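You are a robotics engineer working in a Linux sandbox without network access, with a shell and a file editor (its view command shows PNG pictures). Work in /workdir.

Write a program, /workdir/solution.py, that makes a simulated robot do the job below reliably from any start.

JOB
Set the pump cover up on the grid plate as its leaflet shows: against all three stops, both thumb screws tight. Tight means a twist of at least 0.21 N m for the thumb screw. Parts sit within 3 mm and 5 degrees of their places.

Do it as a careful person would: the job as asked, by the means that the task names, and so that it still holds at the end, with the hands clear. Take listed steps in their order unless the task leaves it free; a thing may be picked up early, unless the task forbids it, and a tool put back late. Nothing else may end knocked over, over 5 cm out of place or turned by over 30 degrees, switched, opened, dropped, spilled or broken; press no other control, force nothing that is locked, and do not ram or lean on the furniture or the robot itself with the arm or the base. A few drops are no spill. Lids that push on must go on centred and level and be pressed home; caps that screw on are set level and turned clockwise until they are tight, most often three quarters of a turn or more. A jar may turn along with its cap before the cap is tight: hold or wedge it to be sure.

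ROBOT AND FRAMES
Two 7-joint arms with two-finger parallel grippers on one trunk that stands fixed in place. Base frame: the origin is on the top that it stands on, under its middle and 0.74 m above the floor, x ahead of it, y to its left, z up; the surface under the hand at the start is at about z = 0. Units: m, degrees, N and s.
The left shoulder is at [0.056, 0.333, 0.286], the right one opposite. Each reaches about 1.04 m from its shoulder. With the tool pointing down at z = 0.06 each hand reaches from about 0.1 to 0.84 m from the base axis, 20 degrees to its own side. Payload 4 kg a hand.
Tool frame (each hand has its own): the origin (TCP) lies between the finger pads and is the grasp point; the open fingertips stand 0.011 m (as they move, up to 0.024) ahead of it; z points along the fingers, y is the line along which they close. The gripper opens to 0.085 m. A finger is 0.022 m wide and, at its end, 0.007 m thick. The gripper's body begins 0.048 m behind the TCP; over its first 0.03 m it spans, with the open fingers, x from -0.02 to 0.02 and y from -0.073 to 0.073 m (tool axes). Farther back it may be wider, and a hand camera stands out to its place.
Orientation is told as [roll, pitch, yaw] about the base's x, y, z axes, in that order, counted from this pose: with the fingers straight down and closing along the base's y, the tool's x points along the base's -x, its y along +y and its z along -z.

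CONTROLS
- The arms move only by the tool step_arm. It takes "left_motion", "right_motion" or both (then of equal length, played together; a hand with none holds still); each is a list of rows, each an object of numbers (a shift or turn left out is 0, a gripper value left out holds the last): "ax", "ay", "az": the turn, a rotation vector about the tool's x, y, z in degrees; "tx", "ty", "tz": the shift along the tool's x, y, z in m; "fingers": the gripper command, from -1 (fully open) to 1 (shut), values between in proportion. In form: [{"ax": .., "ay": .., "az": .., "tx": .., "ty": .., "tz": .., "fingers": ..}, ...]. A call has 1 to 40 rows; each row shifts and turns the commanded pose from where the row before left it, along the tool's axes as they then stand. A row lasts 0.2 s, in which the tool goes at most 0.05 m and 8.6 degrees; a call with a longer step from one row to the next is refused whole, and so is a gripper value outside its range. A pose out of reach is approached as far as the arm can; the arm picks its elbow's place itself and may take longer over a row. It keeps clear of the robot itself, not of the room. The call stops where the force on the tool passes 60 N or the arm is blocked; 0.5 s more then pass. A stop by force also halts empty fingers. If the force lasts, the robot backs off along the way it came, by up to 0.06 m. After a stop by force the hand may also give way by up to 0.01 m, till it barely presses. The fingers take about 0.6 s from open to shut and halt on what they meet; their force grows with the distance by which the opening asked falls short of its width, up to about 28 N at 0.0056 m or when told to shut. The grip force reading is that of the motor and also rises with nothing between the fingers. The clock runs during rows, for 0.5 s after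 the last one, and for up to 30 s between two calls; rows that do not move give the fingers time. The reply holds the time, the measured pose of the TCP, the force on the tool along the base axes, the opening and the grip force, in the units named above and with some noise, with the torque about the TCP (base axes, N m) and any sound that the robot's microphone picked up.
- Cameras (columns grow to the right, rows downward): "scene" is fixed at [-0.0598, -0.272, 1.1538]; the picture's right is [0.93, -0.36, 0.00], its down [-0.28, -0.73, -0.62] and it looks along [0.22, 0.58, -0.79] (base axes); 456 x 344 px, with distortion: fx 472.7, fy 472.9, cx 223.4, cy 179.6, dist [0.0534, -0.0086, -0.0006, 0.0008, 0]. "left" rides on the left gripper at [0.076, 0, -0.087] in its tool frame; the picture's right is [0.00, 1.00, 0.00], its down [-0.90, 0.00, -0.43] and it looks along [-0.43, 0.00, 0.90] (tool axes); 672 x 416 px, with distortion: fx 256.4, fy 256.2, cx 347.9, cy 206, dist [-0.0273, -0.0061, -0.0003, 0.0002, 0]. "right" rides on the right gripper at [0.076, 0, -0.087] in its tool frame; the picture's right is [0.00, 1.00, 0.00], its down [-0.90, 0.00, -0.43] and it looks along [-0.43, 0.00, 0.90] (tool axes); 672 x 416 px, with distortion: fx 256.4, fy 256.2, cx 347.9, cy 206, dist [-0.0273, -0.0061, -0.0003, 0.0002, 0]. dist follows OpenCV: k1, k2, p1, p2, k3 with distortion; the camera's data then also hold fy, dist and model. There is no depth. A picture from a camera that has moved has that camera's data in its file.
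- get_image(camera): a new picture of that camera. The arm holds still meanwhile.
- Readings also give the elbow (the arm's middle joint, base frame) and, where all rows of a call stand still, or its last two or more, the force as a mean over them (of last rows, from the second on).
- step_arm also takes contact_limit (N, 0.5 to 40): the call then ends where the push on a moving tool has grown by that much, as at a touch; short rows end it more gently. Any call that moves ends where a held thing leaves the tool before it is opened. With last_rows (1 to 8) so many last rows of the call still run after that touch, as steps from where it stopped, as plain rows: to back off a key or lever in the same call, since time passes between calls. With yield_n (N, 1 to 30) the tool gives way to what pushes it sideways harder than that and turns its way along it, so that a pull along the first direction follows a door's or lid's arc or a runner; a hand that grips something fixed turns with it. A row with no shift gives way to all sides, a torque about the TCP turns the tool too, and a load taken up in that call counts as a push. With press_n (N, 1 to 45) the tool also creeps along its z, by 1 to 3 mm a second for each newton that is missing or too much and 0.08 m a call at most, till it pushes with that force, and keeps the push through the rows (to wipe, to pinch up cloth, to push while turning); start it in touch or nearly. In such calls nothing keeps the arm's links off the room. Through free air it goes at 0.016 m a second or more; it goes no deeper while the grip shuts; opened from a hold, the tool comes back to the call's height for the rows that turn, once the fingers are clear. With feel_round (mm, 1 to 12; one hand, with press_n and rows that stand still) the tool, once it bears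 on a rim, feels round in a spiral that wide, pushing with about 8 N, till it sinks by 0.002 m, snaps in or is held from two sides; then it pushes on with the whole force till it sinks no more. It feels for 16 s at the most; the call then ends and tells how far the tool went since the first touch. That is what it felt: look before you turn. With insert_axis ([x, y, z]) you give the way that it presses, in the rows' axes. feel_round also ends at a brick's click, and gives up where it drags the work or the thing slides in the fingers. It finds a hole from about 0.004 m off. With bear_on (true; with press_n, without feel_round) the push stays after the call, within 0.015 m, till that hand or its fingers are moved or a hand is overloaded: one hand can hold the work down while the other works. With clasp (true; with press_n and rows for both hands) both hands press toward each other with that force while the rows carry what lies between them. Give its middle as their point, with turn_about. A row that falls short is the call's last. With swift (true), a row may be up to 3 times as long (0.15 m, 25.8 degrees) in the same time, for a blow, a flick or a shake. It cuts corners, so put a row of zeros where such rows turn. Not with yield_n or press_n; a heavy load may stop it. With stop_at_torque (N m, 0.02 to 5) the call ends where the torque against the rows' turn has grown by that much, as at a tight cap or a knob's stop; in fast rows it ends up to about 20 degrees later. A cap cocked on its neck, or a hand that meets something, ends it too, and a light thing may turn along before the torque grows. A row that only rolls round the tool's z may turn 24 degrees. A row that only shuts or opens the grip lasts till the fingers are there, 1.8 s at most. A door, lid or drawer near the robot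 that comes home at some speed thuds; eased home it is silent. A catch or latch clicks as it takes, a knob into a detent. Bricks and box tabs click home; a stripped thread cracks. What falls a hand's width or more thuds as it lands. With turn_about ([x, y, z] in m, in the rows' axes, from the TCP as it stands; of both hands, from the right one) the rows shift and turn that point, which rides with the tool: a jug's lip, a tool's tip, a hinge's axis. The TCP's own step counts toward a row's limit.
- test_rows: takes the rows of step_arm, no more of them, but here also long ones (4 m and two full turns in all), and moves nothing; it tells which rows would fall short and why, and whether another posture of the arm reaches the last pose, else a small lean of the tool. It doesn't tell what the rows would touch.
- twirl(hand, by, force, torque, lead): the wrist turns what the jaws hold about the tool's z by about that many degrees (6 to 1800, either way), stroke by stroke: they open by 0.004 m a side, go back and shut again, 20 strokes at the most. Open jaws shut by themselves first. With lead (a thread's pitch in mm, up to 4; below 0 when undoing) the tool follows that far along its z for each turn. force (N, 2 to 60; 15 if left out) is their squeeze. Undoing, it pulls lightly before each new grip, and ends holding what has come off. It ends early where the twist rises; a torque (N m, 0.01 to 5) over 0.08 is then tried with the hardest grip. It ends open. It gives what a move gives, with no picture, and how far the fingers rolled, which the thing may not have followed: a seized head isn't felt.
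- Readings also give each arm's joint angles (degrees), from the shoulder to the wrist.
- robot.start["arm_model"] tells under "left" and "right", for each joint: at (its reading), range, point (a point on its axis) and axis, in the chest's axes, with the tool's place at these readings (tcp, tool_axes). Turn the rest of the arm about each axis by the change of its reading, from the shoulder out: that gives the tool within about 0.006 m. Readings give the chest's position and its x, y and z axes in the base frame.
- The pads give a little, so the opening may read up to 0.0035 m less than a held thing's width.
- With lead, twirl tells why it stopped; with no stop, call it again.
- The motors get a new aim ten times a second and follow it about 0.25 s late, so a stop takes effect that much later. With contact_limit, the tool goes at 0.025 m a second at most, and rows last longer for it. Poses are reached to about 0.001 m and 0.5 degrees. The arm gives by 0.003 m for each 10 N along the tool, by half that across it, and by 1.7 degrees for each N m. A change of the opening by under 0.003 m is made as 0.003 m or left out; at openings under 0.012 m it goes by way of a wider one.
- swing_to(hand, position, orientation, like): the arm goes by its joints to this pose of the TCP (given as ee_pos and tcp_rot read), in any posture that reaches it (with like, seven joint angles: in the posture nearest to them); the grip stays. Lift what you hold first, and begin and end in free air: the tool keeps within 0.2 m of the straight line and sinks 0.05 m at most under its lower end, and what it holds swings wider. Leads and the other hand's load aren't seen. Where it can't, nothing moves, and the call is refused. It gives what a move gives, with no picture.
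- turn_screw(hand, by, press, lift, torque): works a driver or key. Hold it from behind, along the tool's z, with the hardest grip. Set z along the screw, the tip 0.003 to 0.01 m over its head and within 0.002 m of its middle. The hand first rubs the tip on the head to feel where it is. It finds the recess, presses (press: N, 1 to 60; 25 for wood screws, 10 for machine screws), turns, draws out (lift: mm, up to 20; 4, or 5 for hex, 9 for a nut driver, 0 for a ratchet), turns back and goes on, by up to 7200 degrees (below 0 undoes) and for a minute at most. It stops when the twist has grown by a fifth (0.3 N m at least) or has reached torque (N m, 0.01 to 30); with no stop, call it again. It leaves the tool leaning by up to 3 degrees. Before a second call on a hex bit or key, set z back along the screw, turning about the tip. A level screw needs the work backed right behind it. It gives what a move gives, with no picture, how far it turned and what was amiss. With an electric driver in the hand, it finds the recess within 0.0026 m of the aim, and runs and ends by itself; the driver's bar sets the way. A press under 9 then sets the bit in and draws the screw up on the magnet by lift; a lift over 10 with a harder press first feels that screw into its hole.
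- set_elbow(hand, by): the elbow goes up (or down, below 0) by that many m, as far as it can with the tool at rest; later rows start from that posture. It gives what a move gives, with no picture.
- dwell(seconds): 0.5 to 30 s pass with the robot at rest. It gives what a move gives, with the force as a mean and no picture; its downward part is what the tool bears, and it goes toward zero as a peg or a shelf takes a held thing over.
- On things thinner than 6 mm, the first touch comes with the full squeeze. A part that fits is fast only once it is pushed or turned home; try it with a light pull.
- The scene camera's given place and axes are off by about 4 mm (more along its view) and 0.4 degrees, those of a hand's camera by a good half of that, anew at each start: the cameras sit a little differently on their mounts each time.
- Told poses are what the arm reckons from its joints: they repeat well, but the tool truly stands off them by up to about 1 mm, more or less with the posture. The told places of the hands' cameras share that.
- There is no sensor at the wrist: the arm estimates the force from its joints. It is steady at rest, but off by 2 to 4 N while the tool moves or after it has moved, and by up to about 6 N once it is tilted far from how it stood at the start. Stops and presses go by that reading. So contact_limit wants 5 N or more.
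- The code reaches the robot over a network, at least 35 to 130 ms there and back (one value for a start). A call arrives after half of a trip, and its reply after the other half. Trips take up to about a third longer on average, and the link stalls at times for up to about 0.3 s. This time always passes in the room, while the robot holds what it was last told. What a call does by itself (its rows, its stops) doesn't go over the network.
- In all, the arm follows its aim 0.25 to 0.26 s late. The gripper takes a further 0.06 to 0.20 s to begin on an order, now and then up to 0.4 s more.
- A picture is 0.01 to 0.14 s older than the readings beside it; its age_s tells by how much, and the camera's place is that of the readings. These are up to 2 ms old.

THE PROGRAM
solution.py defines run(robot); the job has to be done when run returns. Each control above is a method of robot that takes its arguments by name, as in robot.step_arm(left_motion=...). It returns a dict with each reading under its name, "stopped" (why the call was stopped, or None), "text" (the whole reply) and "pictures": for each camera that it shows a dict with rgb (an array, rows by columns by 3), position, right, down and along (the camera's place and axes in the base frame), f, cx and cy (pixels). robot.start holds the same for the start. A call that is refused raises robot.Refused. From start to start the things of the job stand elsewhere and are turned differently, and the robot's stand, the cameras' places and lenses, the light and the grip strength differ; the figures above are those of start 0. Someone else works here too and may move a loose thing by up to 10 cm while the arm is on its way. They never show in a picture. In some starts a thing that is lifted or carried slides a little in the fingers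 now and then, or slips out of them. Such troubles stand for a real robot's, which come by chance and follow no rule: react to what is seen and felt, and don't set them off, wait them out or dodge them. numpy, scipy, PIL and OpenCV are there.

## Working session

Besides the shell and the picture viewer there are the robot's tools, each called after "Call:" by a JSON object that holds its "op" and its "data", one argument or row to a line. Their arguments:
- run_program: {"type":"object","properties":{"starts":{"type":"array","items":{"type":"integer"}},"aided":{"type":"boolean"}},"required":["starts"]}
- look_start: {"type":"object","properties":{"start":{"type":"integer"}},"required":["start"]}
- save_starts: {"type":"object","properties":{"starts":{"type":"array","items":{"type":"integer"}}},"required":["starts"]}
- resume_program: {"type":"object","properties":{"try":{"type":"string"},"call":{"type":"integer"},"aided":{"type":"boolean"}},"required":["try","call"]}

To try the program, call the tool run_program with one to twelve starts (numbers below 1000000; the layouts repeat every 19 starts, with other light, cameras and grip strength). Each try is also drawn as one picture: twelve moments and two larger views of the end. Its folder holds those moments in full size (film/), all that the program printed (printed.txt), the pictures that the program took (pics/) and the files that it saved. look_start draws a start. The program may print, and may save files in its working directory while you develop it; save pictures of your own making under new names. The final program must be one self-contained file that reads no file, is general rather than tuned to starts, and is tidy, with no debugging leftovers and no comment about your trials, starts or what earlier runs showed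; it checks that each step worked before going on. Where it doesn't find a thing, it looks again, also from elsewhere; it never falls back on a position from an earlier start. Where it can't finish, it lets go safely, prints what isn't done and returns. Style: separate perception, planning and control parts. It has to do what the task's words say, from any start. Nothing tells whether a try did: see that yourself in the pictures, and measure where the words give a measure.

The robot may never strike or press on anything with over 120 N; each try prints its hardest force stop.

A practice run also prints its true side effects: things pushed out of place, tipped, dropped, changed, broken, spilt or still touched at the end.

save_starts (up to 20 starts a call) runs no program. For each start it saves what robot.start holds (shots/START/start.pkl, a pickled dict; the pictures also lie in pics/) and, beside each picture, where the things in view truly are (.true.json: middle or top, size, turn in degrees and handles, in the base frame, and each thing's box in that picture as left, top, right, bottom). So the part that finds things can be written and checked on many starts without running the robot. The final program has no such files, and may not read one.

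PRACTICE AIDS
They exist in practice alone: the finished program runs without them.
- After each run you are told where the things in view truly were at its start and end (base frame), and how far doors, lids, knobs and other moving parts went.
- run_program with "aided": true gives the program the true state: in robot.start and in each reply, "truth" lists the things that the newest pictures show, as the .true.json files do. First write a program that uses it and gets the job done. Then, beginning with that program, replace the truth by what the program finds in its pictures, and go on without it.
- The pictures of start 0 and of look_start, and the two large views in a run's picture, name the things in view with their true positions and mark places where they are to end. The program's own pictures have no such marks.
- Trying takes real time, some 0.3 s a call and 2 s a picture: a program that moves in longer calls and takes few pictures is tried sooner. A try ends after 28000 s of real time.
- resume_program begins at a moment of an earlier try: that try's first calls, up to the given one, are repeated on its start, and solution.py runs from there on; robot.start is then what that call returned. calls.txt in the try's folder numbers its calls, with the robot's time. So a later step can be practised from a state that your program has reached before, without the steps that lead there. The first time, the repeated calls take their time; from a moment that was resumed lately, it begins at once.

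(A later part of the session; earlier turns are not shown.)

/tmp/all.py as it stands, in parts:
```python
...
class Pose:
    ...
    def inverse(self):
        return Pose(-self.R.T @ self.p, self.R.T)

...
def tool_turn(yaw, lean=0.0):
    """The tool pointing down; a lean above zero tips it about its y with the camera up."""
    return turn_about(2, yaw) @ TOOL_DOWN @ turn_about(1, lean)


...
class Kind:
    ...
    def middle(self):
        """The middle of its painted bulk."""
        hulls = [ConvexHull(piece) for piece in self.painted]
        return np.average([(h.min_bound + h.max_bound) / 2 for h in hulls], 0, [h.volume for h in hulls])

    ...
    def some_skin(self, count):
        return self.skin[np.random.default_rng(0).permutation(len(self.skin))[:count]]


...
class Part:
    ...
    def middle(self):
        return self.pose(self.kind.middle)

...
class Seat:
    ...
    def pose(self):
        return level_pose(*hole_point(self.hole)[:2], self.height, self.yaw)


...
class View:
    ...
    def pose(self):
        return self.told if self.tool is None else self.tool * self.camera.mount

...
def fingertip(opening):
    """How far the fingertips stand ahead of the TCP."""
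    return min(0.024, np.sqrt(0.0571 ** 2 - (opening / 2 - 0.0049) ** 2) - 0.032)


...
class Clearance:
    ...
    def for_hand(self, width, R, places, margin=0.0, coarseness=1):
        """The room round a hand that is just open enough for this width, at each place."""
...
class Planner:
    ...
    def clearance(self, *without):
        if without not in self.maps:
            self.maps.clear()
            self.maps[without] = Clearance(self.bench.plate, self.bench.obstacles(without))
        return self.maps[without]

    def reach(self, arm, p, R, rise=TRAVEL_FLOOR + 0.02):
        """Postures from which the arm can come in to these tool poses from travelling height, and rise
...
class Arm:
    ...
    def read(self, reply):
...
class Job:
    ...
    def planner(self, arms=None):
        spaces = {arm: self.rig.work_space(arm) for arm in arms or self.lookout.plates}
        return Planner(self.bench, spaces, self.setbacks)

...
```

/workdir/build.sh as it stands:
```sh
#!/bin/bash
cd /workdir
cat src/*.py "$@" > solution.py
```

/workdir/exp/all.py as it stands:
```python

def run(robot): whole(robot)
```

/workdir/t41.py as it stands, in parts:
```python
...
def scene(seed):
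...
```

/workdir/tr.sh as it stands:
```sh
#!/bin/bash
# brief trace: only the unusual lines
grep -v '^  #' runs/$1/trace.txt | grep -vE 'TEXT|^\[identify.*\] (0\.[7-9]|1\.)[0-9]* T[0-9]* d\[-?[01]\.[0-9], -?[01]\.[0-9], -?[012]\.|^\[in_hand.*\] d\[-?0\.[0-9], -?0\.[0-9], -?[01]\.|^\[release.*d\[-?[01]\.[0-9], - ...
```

Call:
{"op": "resume_program", "data": {
  "try": "024_start39",
  "call": 164
}}

```text
start 39: the program ran to its end; ended at 1582 s after 515 calls; force stops 0; side effects: none; picture: runs/025_start39/film.png
truly, at the start (base frame, m): blue rest middle [0.285, 0.386, 0.017], turned 88.0 degrees; blue rest middle [0.154, 0.086, 0.017], turned -24.0 degrees; blue rest middle [0.277, 0.232, 0.017], turned 100.0 degrees; red stop middle [0.197, 0.121, 0.026], turned -165.0 degrees; red stop middle [0.124, 0.218, 0.026], turned -39.0 degrees; red stop middle [0.404, 0.195, 0.026], turned 103.0 degrees; cast pump cover middle [0.475, 0.07, 0.017], turned -90.0 degrees; green heel post middle [0.231, -0.085, 0.026], turned 37.0 degrees; target tower middle [0.164, -0.196, 0.041], turned -161.0 degrees; clamp strap middle [0.487, 0.206, 0.006], turned -36.0 degrees; green heel post middle [0.431, -0.006, 0.026], turned -115.0 degrees; target tower middle [0.433, -0.095, 0.041], turned -96.0 degrees; clamp strap middle [0.494, -0.16, 0.006], turned 139.0 degrees; thumb screw middle [0.29, -0.071, 0.01], turned 76.0 degrees; thumb screw middle [0.308, -0.22, 0.01], turned 145.0 degrees; set-up leaflet middle [0.642, 0.07, 0.133], turned -90.0 degrees
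truly, at the end (base frame, m): red stop middle [0.343, 0.131, 0.029], turned -180.0 degrees; red stop middle [0.373, 0.04, 0.029], turned -70.0 degrees; red stop middle [0.373, 0.1, 0.029], turned 118.0 degrees; cast pump cover middle [0.318, 0.072, 0.053], turned -90.0 degrees; green heel post middle [0.313, -0.02, 0.029], turned 53.0 degrees; target tower middle [0.373, -0.02, 0.044], turned -90.0 degrees; clamp strap middle [0.313, 0.006, 0.05], turned -89.0 degrees; green heel post middle [0.313, 0.16, 0.029], turned -100.0 degrees; target tower middle [0.373, 0.16, 0.044], turned -91.0 degrees; clamp strap middle [0.314, 0.134, 0.05], turned 92.0 degrees; thumb screw middle [0.313, 0.13, 0.045], turned 157.0 degrees; thumb screw middle [0.313, 0.01, 0.045], turned -111.0 degrees
The pump cover is set up.
```

```bash
cd /workdir; ./tr.sh 025_start39 180 | head -70; grep -c NOTE runs/025_start39/trace.txt; cp -r src src_025
```

```text
164 > r rest (0.085,-0.257) T180 -> bench w20 lean -45/45 gap 2.3/8.0 cost 12.7
[sighted 2.2s] r rest (0.086,-0.258) T180 -> bench w20 lean -45/45 gap 2.3/8.0 cost 12.5
[in_hand 0.1s] d[-1.0,-0.0,1.2] r[0.0,-0.0,-0.0] like 0.85 agree 0.76
190 > l rest (-0.061,-0.209) T90 -> (1,0) w20 lean -30/60 gap 8.0/8.0 cost 5.7
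221 > r stop (-0.052,-0.116) T0 -> (-2,1) w16 lean -0/0 gap 8.0/8.0 cost 1.3
248 > r stop (-0.126,0.091) T0 -> (-1,2) w16 lean -0/0 gap 8.0/8.0 cost 1.6
269 > r stop (-0.148,-0.189) T0 -> (1,2) w16 lean -0/0 gap 8.0/8.0 cost 1.9
292 > r heel post (0.075,0.119) T0 -> (-3,0) w18 lean -0/0 gap 8.0/8.0 cost 1.4
314 > l heel post (0.154,-0.081) T0 -> (3,0) w18 lean 0/0 gap 8.0/8.0 cost 1.5
[identify 0.3s] 0.88 T0 d[-0.5,-1.7,-3.1] r[-0.0,-0.0,-1.1]
[search_near 0.1s] cover [-1,160,-8]; strap [229,182,-10]; strap [-136,174,-10]; screw [142,-47,-1] T80; screw [283,21,-1] T80; tower [164,121,44]; tower [265,-148,45] T0 missing [
[search_near 0.1s] cover [-1,160,-8]; strap [229,182,-10]; strap [-136,174,-10]; screw [142,-47,-1] T80; screw [283,21,-1] T80; tower [164,121,44]; tower [265,-148,45] T0 missing [
[inspect 1.8s] stop[-0.2,0.6,-0.4]0.8 stop[-0.3,0.5,-0.0]0.4 stop[-0.4,0.2,-0.0]0.4 post[-0.5,-0.0,0.3]0.5 post[-0.0,0.3,0.8]0.2
346 > l cover (-0.001,0.160) T0 -> (0,0) w34 lean 0/0 gap 8.0/8.0 cost 1.5
373 > r strap (0.229,0.182) T0 -> (-2,0) w20 lean -0/0 gap 8.0/4.2 cost 2.7
396 > l strap (-0.136,0.174) T0 -> (2,0) w20 lean 0/0 gap 8.0/8.0 cost 2.4
[search_near 0.2s] screw [142,-47,-1] T80; screw [283,21,-1] T80; tower [164,121,44]; tower [265,-148,45] T0 missing []
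[search_near 0.1s] screw [142,-47,-1] T80; screw [283,21,-1] T80; tower [164,121,44]; tower [265,-148,45] T0 missing []
[inspect 3.1s] stop[-0.8,0.4,-0.1]1.3 stop[-0.1,0.5,-0.0]0.6 stop[-0.3,0.6,0.1]0.2 post[-0.5,-0.0,0.3]0.5 post[-0.0,0.3,0.8]0.2 cover[-1.4,0.8,0.1]0.4 strap[-0.3,-0.1,-0.2]1.3 stra
429 > r thumb screw (0.142,-0.047) T80 -> (-2,0) w28 lean 24/-60 gap 2.0/7.7 cost 8.4
[sighted 2.7s] r thumb screw (0.142,-0.047) T80 -> (-2,0) w28 lean 24/-60 gap 2.0/7.7 cost 8.4
[search_near 0.2s] screw [283,21,-1] T80; tower [164,121,44]; tower [265,-148,45] T0 missing []
[search_near 0.2s] screw [283,21,-1] T80; tower [164,121,44]; tower [265,-148,45] T0 missing []
[inspect 6.0s] stop[-0.8,0.6,0.4]1.7 stop[-0.4,0.5,-0.1]0.0 stop[-0.2,0.6,-0.2]1.2 post[-0.5,-0.0,0.3]0.5 post[0.3,0.4,0.3]0.3 cover[-1.5,0.9,0.0]0.1 strap[-0.2,0.9,0.4]3.1 strap[0
465 > l thumb screw (0.283,0.021) T80 -> bench w8 lean -5/-5 gap 3.5/8.0 cost 5.1
491 > r thumb screw (0.151,-0.160) T80 -> (2,0) w28 lean -20/60 gap 8.0/8.0 cost 4.0
[search_near 0.1s] tower [164,121,44]; tower [265,-148,45] T0 missing []
[search_near 0.1s] tower [164,121,44]; tower [265,-148,45] T0 missing []
[inspect 3.0s] stop[-1.0,0.4,0.3]1.8 stop[-0.5,0.5,-0.4]0.8 stop[-0.4,0.7,-0.2]1.1 post[-0.5,-0.0,0.3]0.5 post[0.3,0.4,0.3]0.3 cover[-1.6,1.0,-0.1]0.4 strap[-0.8,1.1,0.1]1.7 strap[
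[search_near 0.2s] tower [164,121,44]; tower [265,-148,45] T0 missing []
[still_there 0.1s] thumb screw d[-0.3,-0.1,-4.1] r[-0.0,0.5,0.1] like 0.58 agree 0.69
[identify 1.0s] 0.65 T0 d[-0.2,-0.7,-5.5] r[-0.0,0.0,52.1]
[identify 1.1s] 0.87 T0 d[-0.1,-0.5,-4.6] r[0.1,-0.1,-25.6]
[identify 0.0s] NONE
[search_near 0.2s] tower [164,121,44]; tower [265,-148,45] T0 missing []
[inspect 7.4s] stop[-0.6,0.7,-0.1]1.7 stop[-0.2,0.4,-0.3]0.8 stop[-0.2,0.4,-0.5]0.9 post[-0.3,0.1,-0.2]0.4 post[0.3,0.4,0.3]0.3 cover[-1.4,0.5,-0.3]0.3 strap[-0.1,1.0,0.2]2.2 strap
624 > r tower (0.164,0.121) T0 -> (-3,2) w26 lean 0/0 gap 8.0/8.0 cost 1.3
[still_there 0.1s] tower d[0.2,-0.1,0.0] r[-0.1,-0.4,-0.5] like 0.70 agree 0.37
645 > l tower (0.265,-0.148) T0 -> (3,2) w26 lean -0/0 gap 8.0/8.0 cost 1.5
[identify 0.8s] 0.65 T0 d[-1.4,-0.3,-0.8] r[0.0,-0.0,0.8]
[still_there 0.1s] tower d[-0.1,-0.2,0.3] r[0.4,0.3,-0.3] like 0.39 agree 0.89
[search_near 0.2s]  missing []
[identify 1.0s] 0.68 T0 d[0.3,0.3,-0.2] r[-0.0,0.4,-0.9]
[still_there 0.1s] thumb screw d[0.2,-0.3,-0.2] r[-0.2,0.4,-0.2] like 0.59 agree 0.70
[identify 0.8s] 0.66 T0 d[0.2,-0.3,-0.1] r[0.2,-0.5,32.2]
[identify 0.0s] NONE
[identify 0.0s] NONE
[search_near 0.1s]  missing []
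[inspect 5.3s] stop[-0.5,0.5,-0.0]1.8 stop[-0.0,0.4,-0.1]0.9 stop[-0.1,0.4,-0.6]0.9 post[-0.3,0.1,-0.2]0.4 post[0.3,0.4,0.3]0.3 cover[-1.4,0.4,-0.3]0.4 strap[-0.2,0.8,0.1]2.6 strap
PRINT The pump cover is set up.
0
```

View /workdir/runs/025_start39/film.png

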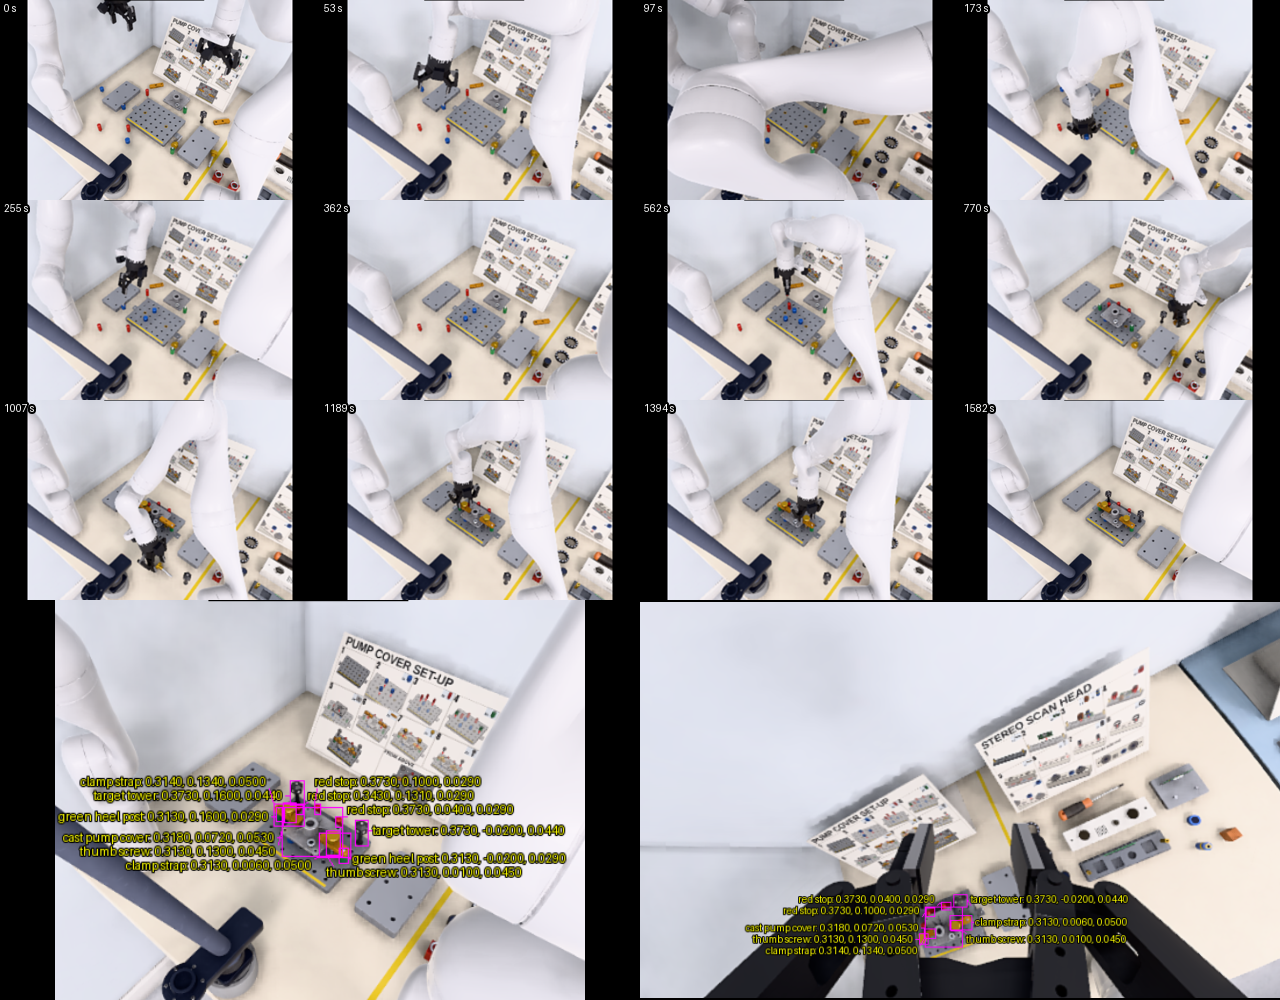

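```bash
cd /workdir && cat t41.py; cat mc2.txt | cut -c1-220
```

```text
# Monte Carlo of drops that end against the mast, a column, the wall or the leaflet
from rs import *
from multiprocessing import Pool
RUNS=open('layouts.txt').read().split()
def scene(seed):
    rng=np.random.default_rng(seed); run=RUNS[rng.integers(len(RUNS))]
    cks=sorted(int(x[:-3]) for x in os.listdir(f'runs/{run}/ck'))
    for _ in range(50):
        ck=cks[rng.integers(len(cks))]; job=job_at(run,ck); b=job.bench; seat=b.first_gap()
        if seat is None or seat.kind is COVER or b.missing(): continue
        parts=[p for p in b.loose() if p.kind is seat.kind]
        if parts: break
    for p in parts[1:]: b.forget(p)
    part=parts[0]; kind=part.kind
    cl=job.planner().clearance(part)
    feet=np.array([MAST_BALLS[0,:2]]+[x.chain.base[:2] for x in job.rig.arms]); fr=np.array([.042,.048,.048])
    for _ in range(5000):
        where=rng.choice(['mast','column','wall','leaflet'])
        if where in('mast','column'):
            f=feet[0] if where=='mast' else feet[rng.integers(1,3)]; a=rng.uniform(-1.6,1.6)
            pt=np.r_[f+rng.uniform(.05,.085)*np.array([np.cos(a),np.sin(a)]),0]
        elif where=='wall': pt=b.plate([LEFT_WALL+rng.uniform(0,.04),rng.uniform(-.3,.3),0])
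        else: pt=b.plate([rng.uniform(-.2,.2),LEAFLET_FOOT+.01-rng.uniform(0,.04),0])
        yaw=rng.uniform(0,2*np.pi)
        R=turn_about(2,yaw)@(turn_about(0,np.radians(rng.choice([0,0,90]))) if kind.flat else turn_about(1,np.radians(rng.choice([kind.lying]*4+[180]*(kind is not POST)))))
        pose=centred(kind,pt,R); pose=pose.shifted(-pose(kind.corners)[:,2].min()*UP)
        s=pose(kind.some_skin(300)); s=s[s[:,2]>.004]; l=b.plate.inverse()(s)
        if cl.beside(s).min()>0 and l[:,0].max()<.32 and l[:,1].min()>-.37 and (np.linalg.norm(s[:,None,:2]-feet,axis=-1)-fr).min()>0: break
    part.pose=pose
    return run,ck,job,seat,part,where
def one(seed):
    t=time.process_time(); run,ck,job,seat,part,where=scene(seed); b=job.bench; rig=job.rig; job.setbacks=[]
    head=f'{seed} {where} {run}/{ck} {part.kind.name} {(b.plate.inverse()(part.middle)*1e3).round()} xy{(part.middle[:2]*1e3).round()} T{tilt_of(part.pose):.0f}'
    steps=[]
    for k in range(7):
        if b.part_in(seat): return f'{head} OK {steps} {time.process_time()-t:.0f}s'
        m=job.planner().towards(seat)
        if m is None:
            d=job.planner().dragging(seat)
            if not d: return f'{head} STUCK {steps}'
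            across=level_across(d.part.pose)*(not d.part.kind.flat); s=d.shift-across*(across@d.shift)*.7
            d.part.pose=d.part.pose.shifted(s); steps.append(f'drag {np.linalg.norm(d.shift)*1e3:.0f}'); continue
        m.arm.posture=m.pick.posture; m.arm.posture=m.arm.chain.solve(m.pick.posture[None],m.pick.tool.p[None],m.pick.tool.R[None],rounds=12)[0][0]; m.arm.opening=m.width
        steps.append(f'{m.part.kind.name[-5:]} w{m.width*1e3:.0f} {m.cost:.0f}'+' UNDER'*int(rig.under_mast(m.arm))); m.part.pose=m.place.part_pose
    return f'{head} LOOP {steps}'
if __name__=='__main__':
    seeds=range(int(sys.argv[1]),int(sys.argv[2])) if sys.argv[1]!='-' else [int(a) for a in sys.argv[2:]]
    for o in Pool(2,maxtasksperchild=5).imap(one,seeds): print(o,flush=True)
0 wall 019_start16/408 thumb screw [-356.  138.   -7.] xy[450. 426.] T180 OK ['screw w8 7', 'screw w28 4'] 7s
1 leaflet 016_start27/356 strap [-142.  194.   -6.] xy[507. 212.] T90 OK ['strap w72 8', 'strap w20 2'] 6s
2 wall 016_start15/194 stop [-363.   80.   -8.] xy[392. 433.] T90 STUCK []
3 mast 016_start15/95 rest [  93. -248.   -6.] xy[ 64. -23.] T90 OK ['rest w20 9 UNDER', 'rest w20 8'] 12s
4 wall 019_start32/514 tower [-344.  -14.   -1.] xy[200. 414.] T84 STUCK []
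5 mast 021_start50/622 tower [ 293. -288.   -1.] xy[24. 77.] T84 OK ['tower w26 5'] 2s
6 wall 016_start27/385 strap [-365.  -75.  -10.] xy[238. 435.] T0 OK ['strap w72 9', 'strap w20 3'] 6s
7 wall 019_start17/497 thumb screw [-349. -165.   -7.] xy[147. 419.] T180 OK ['screw w8 8', 'screw w28 4'] 11s
8 mast 019_start32/220 heel post [ 113. -148.   -7.] xy[ 65. -43.] T90 OK ['tower w26 6', ' post w18 6 UNDER'] 4s
9 leaflet 016_start27/561 tower [ 41. 201.  -1.] xy[513.  28.] T84 OK ['tower w26 6'] 3s
10 mast 020_start33/169 stop [  24. -247.   -8.] xy[65. 45.] T90 OK ['stop w51 9', 'stop w16 6'] 15s
11 wall 021_start40/117 rest [-365.    7.   -6.] xy[321. 785.] T180 OK ['rest w20 12', 'rest w20 7'] 10s
12 mast 021_start49/220 stop [ 181. -223.   -8.] xy[ 40. -62.] T90 OK ['tower w26 4', 'stop w16 6'] 10s
13 mast 019_start17/682 tower [ 119. -252.    5.] xy[ 61. -50.] T180 OK ['tower w26 6 UNDER', 'tower w26 3'] 10s
14 wall 021_start40/503 tower [-363. -272.    5.] xy[ 42. 783.] T180 OK ['tower w30 11', 'tower w26 5', 'tower w26 8'] 16s
15 mast 019_start17/530 thumb screw [  60. -230.   -1.] xy[83.  9.] T80 OK ['screw w12 8 UNDER', 'screw w28 4'] 17s
16 column 019_start29/370 strap [-335. -224.  -10.] xy[ 89. 405.] T0 STUCK ['screw w28 4']
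17 mast 020_start33/424 tower [  58. -251.   -1.] xy[62. 12.] T84 STUCK []
18 wall 019_start16/294 heel post [-354.   46.   -7.] xy[358. 425.] T90 OK [' post w52 9', ' post w18 6'] 7s
19 wall 021_start49/321 heel post [-349.   23.   -7.] xy[286. 468.] T90 OK [' post w18 8', ' post w18 6'] 8s
20 column 019_start16/214 stop [-196. -228.   -8.] xy[ 84. 266.] T90 OK ['stop w16 8', 'stop w16 5'] 14s
21 mast 019_start24/397 tower [ 134. -271.   -1.] xy[ 41. -63.] T84 OK ['tower w10 6', 'tower w26 3'] 23s
22 mast 020_start33/214 heel post [  -2. -278.   -7.] xy[34. 72.] T90 OK [' post w18 6'] 2s
23 leaflet 021_start38/601 tower [-99. 207.  -1.] xy[520. 569.] T84 OK ['drag 48', 'tower w26 5', 'tower w26 2'] 6s
24 wall 021_start45/265 strap [-352. -232.  -10.] xy[ 82. 722.] T0 STUCK []
25 wall 021_start47/148 stop [-340.  172.   -8.] xy[435. 760.] T90 OK ['stop w16 8', 'stop w16 6'] 10s
26 wall 019_start16/376 strap [-355. -198.  -10.] xy[114. 425.] T0 STUCK []
27 column 021_start38/601 tower [ 128. -169.   -1.] xy[144. 342.] T84 OK ['tower w10 5', 'tower w26 7'] 9s
28 leaflet 021_start50/735 tower [-68. 199.  -1.] xy[512. 438.] T84 OK ['tower w10 4', 'tower w26 3'] 5s
29 wall 019_start17/64 rest [-359. -141.   -6.] xy[171. 429.] T90 STUCK []
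30 leaflet 021_start40/167 stop [-163.  208.   -8.] xy[522. 582.] T90 OK ['stop w51 8', 'stop w16 5'] 12s
31 mast 019_start29/569 tower [  -2. -275.   -1.] xy[37. 72.] T84 OK ['tower w10 9', 'tower w10 6', 'tower w26 2'] 13s
32 mast 019_start16/138 stop [  80. -235.   -8.] xy[ 78. -10.] T90 OK ['stop w16 7 UNDER'] 1s
33 wall 019_start16/267 heel post [-344. -147.   -7.] xy[165. 414.] T90 OK [' post w52 10', ' post w18 6'] 7s
34 mast 020_start20/49 rest [ 123. -263.   -6.] xy[ 49. -53.] T180 OK ['rest w20 12 UNDER', 'rest w20 5'] 13s
35 leaflet 020_start20/221 heel post [174. 194.  -7.] xy[ 507. -105.] T90 OK [' post w18 5', ' post w18 6'] 5s
36 wall 021_start45/158 stop [-359.  225.   -8.] xy[539. 728.] T90 OK ['stop w16 12', 'stop w16 5'] 10s
37 wall 020_start22/366 thumb screw [-346.  120.   -1.] xy[432. 416.] T80 OK ['screw w28 5', 'screw w28 4'] 7s
38 column 020_start23/281 strap [-306. -197.  -10.] xy[115. 377.] T0 OK ['strap w20 6', 'strap w20 3'] 9s
39 mast 021_start56/419 strap [ 126. -190.  -10.] xy[ 24. -56.] T0 OK ['strap w72 8', 'strap w20 2'] 9s
40 mast 019_start29/449 thumb screw [  75. -251.   -7.] xy[62. -5.] T180 OK ['screw w8 9 UNDER', 'screw w28 4'] 18s
41 leaflet 021_start50/806 tower [-150.  199.   -1.] xy[512. 519.] T84 OK ['tower w10 3', 'tower w26 4'] 4s
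42 wall 020_start20/420 thumb screw [-346.  118.   -2.] xy[432. 415.] T80 OK ['screw w8 7', 'screw w28 4'] 11s
43 column 021_start47/417 thumb screw [ 169. -201.   -7.] xy[ 63. 251.] T180 OK ['screw w8 9', 'screw w28 4'] 9s
44 wall 021_start50/124 rest [-342.  -53.   -6.] xy[260. 712.] T90 STUCK []
45 wall 019_start17/451 strap [-349.  187.  -10.] xy[499. 419.] T0 OK ['strap w72 7', 'strap w20 2'] 7s
46 wall 021_start47/665 tower [-344.   73.   -1.] xy[336. 764.] T84 STUCK []
47 wall 020_start20/420 thumb screw [-361. -238.   -2.] xy[ 76. 431.] T80 STUCK []
48 column 021_start40/270 heel post [  50. -195.   -7.] xy[118. 370.] T90 OK ['screw w8 5', ' post w18 7'] 6s
49 wall 021_start38/693 tower [-343.   41.   -1.] xy[353. 812.] T84 STUCK []
```

```bash
cd /workdir && cat src/30_arm.py; cat rs.py | head -50
```

```text
# ======================================================================================
# Planning: the robot's body
# ======================================================================================

class Chain:
    """Kinematics of one arm. Every method takes arrays of postures, in radians."""
    AXIS_OF_JOINT = (2, 1, 2, 1, 2, 1, 2)

    def __init__(self, model, chest):
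        self.limits = np.radians(model["range"])
        carry, points, self.signs = ORIGIN, [], np.ones(7)
        for i, index in enumerate(self.AXIS_OF_JOINT):
            point, axis = chest + model["point"][i], unit(model["axis"][i])
            points.append(carry(point))
            self.signs[i] = np.sign((carry.R @ axis)[index])
            back = rotation(-axis * np.radians(model["at"][i]))
            carry = carry * Pose(point - back @ point, back)
        points.append(carry(chest + model["tcp"]))
        self.base, self.shoulder = points[0], points[1]
        self.links = np.diff(points, axis=0)
        self.tool_axes = np.round(carry.R @ np.transpose(model["tool_axes"]))
        self.upper, self.fore, self.hand = np.diff(np.array(points)[1::2, 2])

    def forward(self, q):
        """The joints' points and the TCP, the joints' axes and the tool's orientation."""
        R = np.broadcast_to(np.eye(3), q.shape[:-1] + (3, 3))
        points, axes = [np.broadcast_to(self.base, q.shape[:-1] + (3,))], []
        for i, index in enumerate(self.AXIS_OF_JOINT):
            axes.append(R[..., index] * self.signs[i])
            R = R @ turn_about(index, q[..., i] * self.signs[i])
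            points.append(points[-1] + R @ self.links[i])
        return np.stack(points, -2), np.stack(axes, -2), R @ self.tool_axes

    def tool(self, q):
        points, _, R = self.forward(q)
        return Pose(points[-1], R)

    def solve(self, q, p, R, rounds=4):
        """The postures nearest to q that reach these poses, and whether they do."""
        for step in range(rounds + 1):
            points, axes, now = self.forward(q)
            turn = 0.5 * np.cross(now, R, axis=-2).sum(-1)
            error = np.concatenate([p - points[:, -1], 0.3 * turn], -1)
            if step == rounds:
                return q, np.linalg.norm(error, axis=-1) < 5e-4
            J = np.concatenate([np.cross(axes, points[:, -1:] - points[:, :-1]), 0.3 * axes], -1)
            gain = np.linalg.solve(J.transpose(0, 2, 1) @ J + 2e-5 * np.eye(6), error[..., None])
            q = q + np.clip((J @ gain)[..., 0], -0.4, 0.4)

    def elbow_rise(self, q):
        """1 where the elbow is as high as it can be for its wrist, -1 where it is as low."""
        points = self.forward(q)[0]
        along = unit(points[..., 5, :] - self.shoulder)
        out, above = (unit(v - along * (v * along).sum(-1, keepdims=True))
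                      for v in (points[..., 3, :] - self.shoulder, UP))
        return (out * above).sum(-1)

    def slack(self, q):
        """How far the joint that is nearest to an end of its range is from it."""
        return np.minimum(q - self.limits[:, 0], self.limits[:, 1] - q).min(-1)

    def postures(self, p, R, swivels=np.radians(np.arange(-104, 105, 16))):
        """Postures for several tool poses, each with the index of the pose it reaches."""
        reach = p - self.hand * R[..., 2] - self.shoulder
        span = np.linalg.norm(reach, axis=-1)
        index = np.flatnonzero((span < self.upper + self.fore - 0.004) & (span > 0.235))
        index, swivel, arm_flip, wrist_flip = (
            a.ravel() for a in np.meshgrid(index, swivels, [1, -1], [1, -1], indexing="ij"))
        reach, span = reach[index], span[index, None]
        along = reach / span
        above = unit(UP - along * along[:, 2:])
        out = np.cos(swivel)[:, None] * above + np.sin(swivel)[:, None] * np.cross(along, above)
        foot = (self.upper ** 2 - self.fore ** 2 + span ** 2) / (2 * span)
        elbow = along * foot + out * np.sqrt(np.maximum(self.upper ** 2 - foot ** 2, 0))
        q = np.zeros((len(index), 7))

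        def aim(direction, flip):
            return (np.arctan2(flip * direction[:, 1], flip * direction[:, 0]),
                    flip * np.arccos(np.clip(direction[:, 2], -1, 1)))

        q[:, 0], q[:, 1] = aim(elbow / self.upper, arm_flip)
        frame = turn_about(2, q[:, 0]) @ turn_about(1, q[:, 1])
        q[:, 2], q[:, 3] = aim(np.einsum("nji,nj->ni", frame, unit(reach - elbow)), 1)
        frame = frame @ turn_about(2, q[:, 2]) @ turn_about(1, q[:, 3])
        left = frame.transpose(0, 2, 1) @ R[index] @ self.tool_axes.T
        q[:, 4], q[:, 5] = aim(left[..., 2], wrist_flip)
        q[:, 6] = np.arctan2(wrist_flip * left[:, 2, 1], -wrist_flip * left[:, 2, 0])
        q *= self.signs
        keep = self.slack(q) > 0
        index = index[keep]
        q, reached = self.solve(q[keep], p[index], R[index])
        keep = reached & (self.slack(q) > MIN_SLACK)
        return q[keep], index[keep]


MIN_SLACK = np.radians(4.0)
FULL_OPENING = 0.085
CAMERA_IN_TOOL = Pose(np.array([0.076, 0.0, -0.087]), rotation([0, -0.445, 0]) @ turn_about(2, np.pi / 2))

# Balls that cover the robot: (x, y, z, radius), or for an arm (joint, share of the way to
# the next joint, radius).
ARM_BALLS = np.array(
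    [(1, s, r) for s, r in ((0, .068), (.33, .058), (.66, .05))]
    + [(2, s, r) for s, r in ((0, .05), (.33, .052), (.66, .06))]
    + [(3, s, r) for s, r in ((0, .068), (.33, .058), (.66, .048))]
    + [(4, s, r) for s, r in ((0, .042), (.5, .048))]
    + [(5, s, r) for s, r in ((0, .052), (.3, .046), (.6, .042))])
HAND_BALLS = np.array(
    [(0, 0, -.16, .042), (0, 0, -.12, .042), (.05, .022, -.152, .032), (.05, -.022, -.152, .032),
     (.082, 0, -.098, .022), (-.042, 0, -.1, .024), (0, 0, -.075, .028)])
MAST_BALLS = np.array(
    [(0, 0, z, .046) for z in (.015, .055)]
    + [(x, 0, .092, .028) for x in np.arange(-.09, .07, .025)]
    + [(-.163 * s, 0, .1 + .62 * s, .026) for s in np.linspace(0, 1, 22)]
    + [(-.15, 0, .8, .05), (-.13, 0, .86, .07)])


def fingertip(opening):
    """How far the fingertips stand ahead of the TCP."""
    return min(0.024, np.sqrt(0.0571 ** 2 - (opening / 2 - 0.0049) ** 2) - 0.032)


def half_span(opening):
    """How far the knuckles stand out to either side."""
    return 0.062 + 0.011 * opening / FULL_OPENING


def hand_boxes(opening):
    """The gripper as boxes (low corner, high corner) in the tool frame, fingertips first."""
    half, tip, knuckle = opening / 2, fingertip(opening), half_span(opening)
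    pairs = [((-.011, half, tip - .037), (.011, half + .008, tip)),
             ((-.008, half + .008, tip - .037), (.008, half + .0128, tip - .0065)),
             ((-.0195, half, tip - .062), (.0195, half + .032, tip - .038))]
    boxes = []
    for low, high in pairs:
        boxes += [(low, high), ((low[0], -high[1], low[2]), (high[0], -low[1], high[2]))]
    boxes += [((-.02, -knuckle, -.1), (.02, knuckle, -.048)),
              ((-.037, -.037, -.18), (.037, .037, -.097)),
              ((-.056, -.02, -.119), (-.03, .02, -.082)),
              ((.035, -.045, -.17), (.077, .045, -.135)),
              ((.066, -.015, -.114), (.1, .015, -.081))]
    return np.array(boxes)


@lru_cache(maxsize=None)
def hand_skin(opening, coarseness=1):
    """Points on the gripper, and how far each has to stay above whatever lies below it."""
    points, gaps = [], []
    for i, box in enumerate(hand_boxes(opening)):
        finger = i < 4
        points.append(box_skin(*box, coarseness * (0.0056 if finger else 0.011)))
        gaps.append(np.full(len(points[-1]), 0.0008 if finger else 0.004))
    return np.concatenate(points), np.concatenate(gaps)


def carry_all(p, R, points):
    """The same points as each of several poses carries them."""
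    return p[:, None] + points @ R.transpose(0, 2, 1)


def ball_gaps(centres, radii, balls):
    """The least gap between each of several sets of balls and one fixed set."""
    squares = ((centres ** 2).sum(-1)[..., None] - 2 * centres @ balls[:, :3].T
               + (balls[:, :3] ** 2).sum(-1))
    return (np.sqrt(np.maximum(squares, 0)) - radii[:, None] - balls[:, 3]).min((-1, -2))


def finger_balls(opening):
    half, tip = opening / 2, fingertip(opening)
    balls = np.array([(0, half + .004, tip - .006, .013), (0, half + .006, tip - .026, .014),
                      (0, half + .013, tip - .054, .025), (0, half_span(opening) - .03, -.078, .032)])
    return np.concatenate([balls, balls * [1, -1, 1, 1]])


def body_balls(chain, q, fingers):
    """Centres and radii of the balls that cover an arm and its hand, given those of fingers and load."""
    points, _, R = chain.forward(q)
    joint, share = ARM_BALLS[:, 0].astype(int), ARM_BALLS[:, 1:2]
    arm = points[:, joint] * (1 - share) + points[:, joint + 1] * share
    hand = np.concatenate([HAND_BALLS, fingers])
    return (np.concatenate([arm, carry_all(points[:, -1], R, hand[:, :3])], 1),
            np.concatenate([ARM_BALLS[:, 2], hand[:, 3]]))


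def column_balls(chain):
    return np.array([(*chain.base[:2], z, 0.052) for z in np.arange(0.02, 0.25, 0.032)])

# restore checkpoints offline, with the current code
import sys,types,os,time
src=''.join(open(f'/workdir/src/{f}').read() for f in sorted(os.listdir('/workdir/src')) if f.endswith('.py'))+open('/workdir/exp/spies.py').read()
m=types.ModuleType('<run_path>'); sys.modules['<run_path>']=m; G=m.__dict__; exec(compile(src,'/tmp/all.py','exec'),G); open('/tmp/all.py','w').write(src)
globals().update({k:v for k,v in G.items() if not k.startswith('__') and k!='run'})
np.set_printoptions(precision=4,suppress=True,linewidth=170)
_L={}
def log(run):
    if run not in _L: _L[run]=dev.load('/workdir/runs/'+run)
    return _L[run]
def first_call(run):
    import re
    return int(re.search(r'#(\d+) ',open(f'/workdir/runs/{run}/trace.txt').read()).group(1))
def calls(run): 
    L=[l for l in log(run)[1:] if isinstance(l[2],dict)]; n=first_call(run)
    return {n+i:l for i,l in enumerate(L)}
def job_at(run,n): return dev.restore(f'/workdir/runs/{run}/ck/{n}.gz',G,None)
def views(run,job,*ns):
    V={}
    for a in job.rig.arms: a.read(log(run)[0][2])
    for n,(name,kw,o) in calls(run).items():
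        if n>max(ns): break
        for a in job.rig.arms: a.read(o)
        if n in ns and name=='get_image':
            a=job.rig.arms[kw['camera']=='right']; v=View(a.camera,o['pictures'][a.side],a.pose,a.opening); v.arm=a; v.n=n; v.o=a.opening; v.truth=o.get('truth'); V[n]=v
    return list(V.values())
def tile(ims,n,f='/workdir/v/a.png'):
    h=max(i.shape[0] for i in ims);w=max(i.shape[1] for i in ims)
    ims=[cv2.copyMakeBorder(i,0,h-i.shape[0],0,w-i.shape[1],0) for i in ims]
    ims=ims+[ims[0]*0]*(-len(ims)%n)
    cv2.imwrite(f,np.vstack([np.hstack(ims[i:i+n]) for i in range(0,len(ims),n)]))
def overlay(v,parts,centre=None,half=0.05,size=300,paint=None):
    centre=parts[0].middle if centre is None else centre
    c=v.pixels(centre);h=half*v.scale(centre);k=size/2/h
    M=np.array([[k,0,size/2-k*c[0]],[0,k,size/2-k*c[1]]])
    im=cv2.warpAffine(v.rgb[:,:,::-1] if paint is None else np.dstack([v.paints[paint]]*3),M,(size,size),flags=cv2.INTER_CUBIC)
    for part in parts:
        for p in outline(part.kind,part.pose,v.facing(part,parts),True).pixels: cv2.circle(im,tuple(int(round(x*8)) for x in M@[*p,1]),5,(255,0,255),-1,cv2.LINE_AA,3)
    cv2.putText(im,str(getattr(v,'n','')),(5,20),0,.6,(255,0,255),2)
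    return im
```

```bash
cd /workdir && cat > t42.py <<'EOF'
from t41 import *
def info(seed):
    run,ck,job,seat,part,where=scene(seed); b=job.bench; job.setbacks=[]
    pl=job.planner(); cl=pl.clearance(part)
    out=[f'{seed} {part.kind.name} {(b.plate.inverse()(part.middle)*1e3).round()} xy{(part.middle[:2]*1e3).round()} axis {(b.plate.R.T@part.pose.axis).round(2)} x {(b.plate.R.T@part.pose.R[:,0]).round(2)}']
    skin=part.pose(part.kind.some_skin(400)); crest=skin[skin[:,2]>skin[:,2].max()-.001].mean(0)
    for lean in (0,.26,.52,.78,1.0,-.26,-.52,-.78,-1.0):
        R=tool_turn(np.radians(range(0,360,30)),lean)
        c=np.array([0,0,fingertip(0.)]); 
        if lean: c[0]=.011*(-np.sign(R[0,2,0]))
        p=crest-R@c
        room=np.array([cl.for_hand(0.,Ri,pi[None],coarseness=2)[0] for Ri,pi in zip(R,p)])
        ok=room>=cl.TIGHT
        s=f'  lean {lean}: fits {ok.sum()}'
        for arm in pl.spaces:
            if ok.any():
                q,i,cost=pl.reach(arm,p[ok],R[ok]); s+=f' {arm.side}:{len(q)}'
        out.append(s)
    return '\n'.join(out)
if __name__=='__main__':
    for o in Pool(2).imap(info,[2,4,16,17,24,26,29,44,46,47,49]): print(o,flush=True)
EOF
python3 t42.py
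```

```text
2 stop [-363.   80.   -8.] xy[392. 433.] axis [0.2  0.98 0.  ] x [ 0.  0. -1.]
  lean 0: fits 0
  lean 0.26: fits 0
  lean 0.52: fits 0
  lean 0.78: fits 1 right:0 left:0
  lean 1.0: fits 3 right:26 left:12
  lean -0.26: fits 0
  lean -0.52: fits 0
  lean -0.78: fits 1 right:0 left:0
  lean -1.0: fits 0
4 tower [-344.  -14.   -1.] xy[200. 414.] axis [-0.42 -0.9   0.1 ] x [-0.04 -0.09 -0.99]
  lean 0: fits 2 right:0 left:0
  lean 0.26: fits 2 right:0 left:0
  lean 0.52: fits 3 right:0 left:0
  lean 0.78: fits 3 right:42 left:5
  lean 1.0: fits 4 right:66 left:21
  lean -0.26: fits 1 right:0 left:0
  lean -0.52: fits 3 right:40 left:0
  lean -0.78: fits 3 right:42 left:5
  lean -1.0: fits 0
16 strap [-335. -224.  -10.] xy[ 89. 405.] axis [0. 0. 1.] x [-0.27  0.96  0.  ]
  lean 0: fits 2 right:0 left:0
  lean 0.26: fits 2 right:0 left:0
  lean 0.52: fits 1 right:0 left:0
  lean 0.78: fits 1 right:0 left:0
  lean 1.0: fits 0
  lean -0.26: fits 2 right:0 left:0
  lean -0.52: fits 1 right:0 left:0
  lean -0.78: fits 0
  lean -1.0: fits 0
17 tower [  58. -251.   -1.] xy[62. 12.] axis [-0.97  0.22  0.1 ] x [-0.1   0.02 -0.99]
  lean 0: fits 12 right:0 left:0
  lean 0.26: fits 8 right:0 left:0
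  lean 0.52: fits 4 right:0 left:0
  lean 0.78: fits 6 right:0 left:0
  lean 1.0: fits 7 right:11 left:6
  lean -0.26: fits 8 right:0 left:0
  lean -0.52: fits 4 right:0 left:0
  lean -0.78: fits 6 right:0 left:0
  lean -1.0: fits 7 right:10 left:6
24 strap [-352. -232.  -10.] xy[ 82. 722.] axis [0. 0. 1.] x [-0.51  0.86  0.  ]
  lean 0: fits 2 left:0 right:0
  lean 0.26: fits 1 left:0 right:0
  lean 0.52: fits 3 left:0 right:0
  lean 0.78: fits 3 left:0 right:0
  lean 1.0: fits 3 left:0 right:0
  lean -0.26: fits 1 left:0 right:0
  lean -0.52: fits 3 left:0 right:0
  lean -0.78: fits 3 left:0 right:0
  lean -1.0: fits 0
26 strap [-355. -198.  -10.] xy[114. 425.] axis [0. 0. 1.] x [ 0.33 -0.94  0.  ]
  lean 0: fits 2 right:0 left:0
  lean 0.26: fits 1 right:0 left:0
  lean 0.52: fits 3 right:0 left:0
  lean 0.78: fits 1 right:0 left:0
  lean 1.0: fits 1 right:0 left:0
  lean -0.26: fits 1 right:0 left:0
  lean -0.52: fits 2 right:0 left:0
  lean -0.78: fits 1 right:0 left:0
  lean -1.0: fits 0
29 rest [-359. -141.   -6.] xy[171. 429.] axis [-0.73  0.69  0.  ] x [-0.  0. -1.]
  lean 0: fits 2 right:0 left:0
  lean 0.26: fits 0
  lean 0.52: fits 1 right:0 left:0
  lean 0.78: fits 3 right:0 left:0
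  lean 1.0: fits 3 right:0 left:0
  lean -0.26: fits 0
  lean -0.52: fits 1 right:0 left:0
  lean -0.78: fits 3 right:0 left:0
  lean -1.0: fits 0
44 rest [-342.  -53.   -6.] xy[260. 712.] axis [0.37 0.93 0.  ] x [ 0.  0. -1.]
  lean 0: fits 2 left:0 right:0
  lean 0.26: fits 1 left:0 right:0
  lean 0.52: fits 3 left:0 right:0
  lean 0.78: fits 2 left:0 right:0
  lean 1.0: fits 3 left:0 right:0
  lean -0.26: fits 1 left:0 right:0
  lean -0.52: fits 3 left:27 right:0
  lean -0.78: fits 2 left:0 right:0
  lean -1.0: fits 0
46 tower [-344.   73.   -1.] xy[336. 764.] axis [0.05 0.99 0.1 ] x [ 0.01  0.1  -0.99]
  lean 0: fits 2 left:0 right:0
  lean 0.26: fits 2 left:0 right:0
  lean 0.52: fits 3 left:0 right:0
  lean 0.78: fits 3 left:30 right:0
  lean 1.0: fits 5 left:36 right:0
  lean -0.26: fits 1 left:0 right:0
  lean -0.52: fits 3 left:51 right:0
  lean -0.78: fits 3 left:30 right:0
  lean -1.0: fits 2 left:18 right:0
47 thumb screw [-361. -238.   -2.] xy[ 76. 431.] axis [0.2  0.96 0.17] x [ 0.04  0.17 -0.98]
  lean 0: fits 0
  lean 0.26: fits 0
  lean 0.52: fits 0
  lean 0.78: fits 1 right:0 left:0
  lean 1.0: fits 0
  lean -0.26: fits 0
  lean -0.52: fits 0
  lean -0.78: fits 0
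  lean -1.0: fits 0
49 tower [-343.   41.   -1.] xy[353. 812.] axis [-0.12  0.99  0.1 ] x [-0.01  0.1  -0.99]
  lean 0: fits 2 left:0 right:0
  lean 0.26: fits 2 left:0 right:0
  lean 0.52: fits 3 left:0 right:0
  lean 0.78: fits 3 left:59 right:0
  lean 1.0: fits 5 left:41 right:0
  lean -0.26: fits 1 left:0 right:0
  lean -0.52: fits 3 left:67 right:0
  lean -0.78: fits 3 left:58 right:0
  lean -1.0: fits 2 left:11 right:0
```

```bash
cd /workdir && ./build.sh exp/spies.py exp/all.py && python3 -c "import ast;ast.parse(open('solution.py').read())" && df -h /workdir | tail -1 && du -sh runs
```

```text
/dev/vda        252G  9.6G   72G  12% /
7.7G	runs
```

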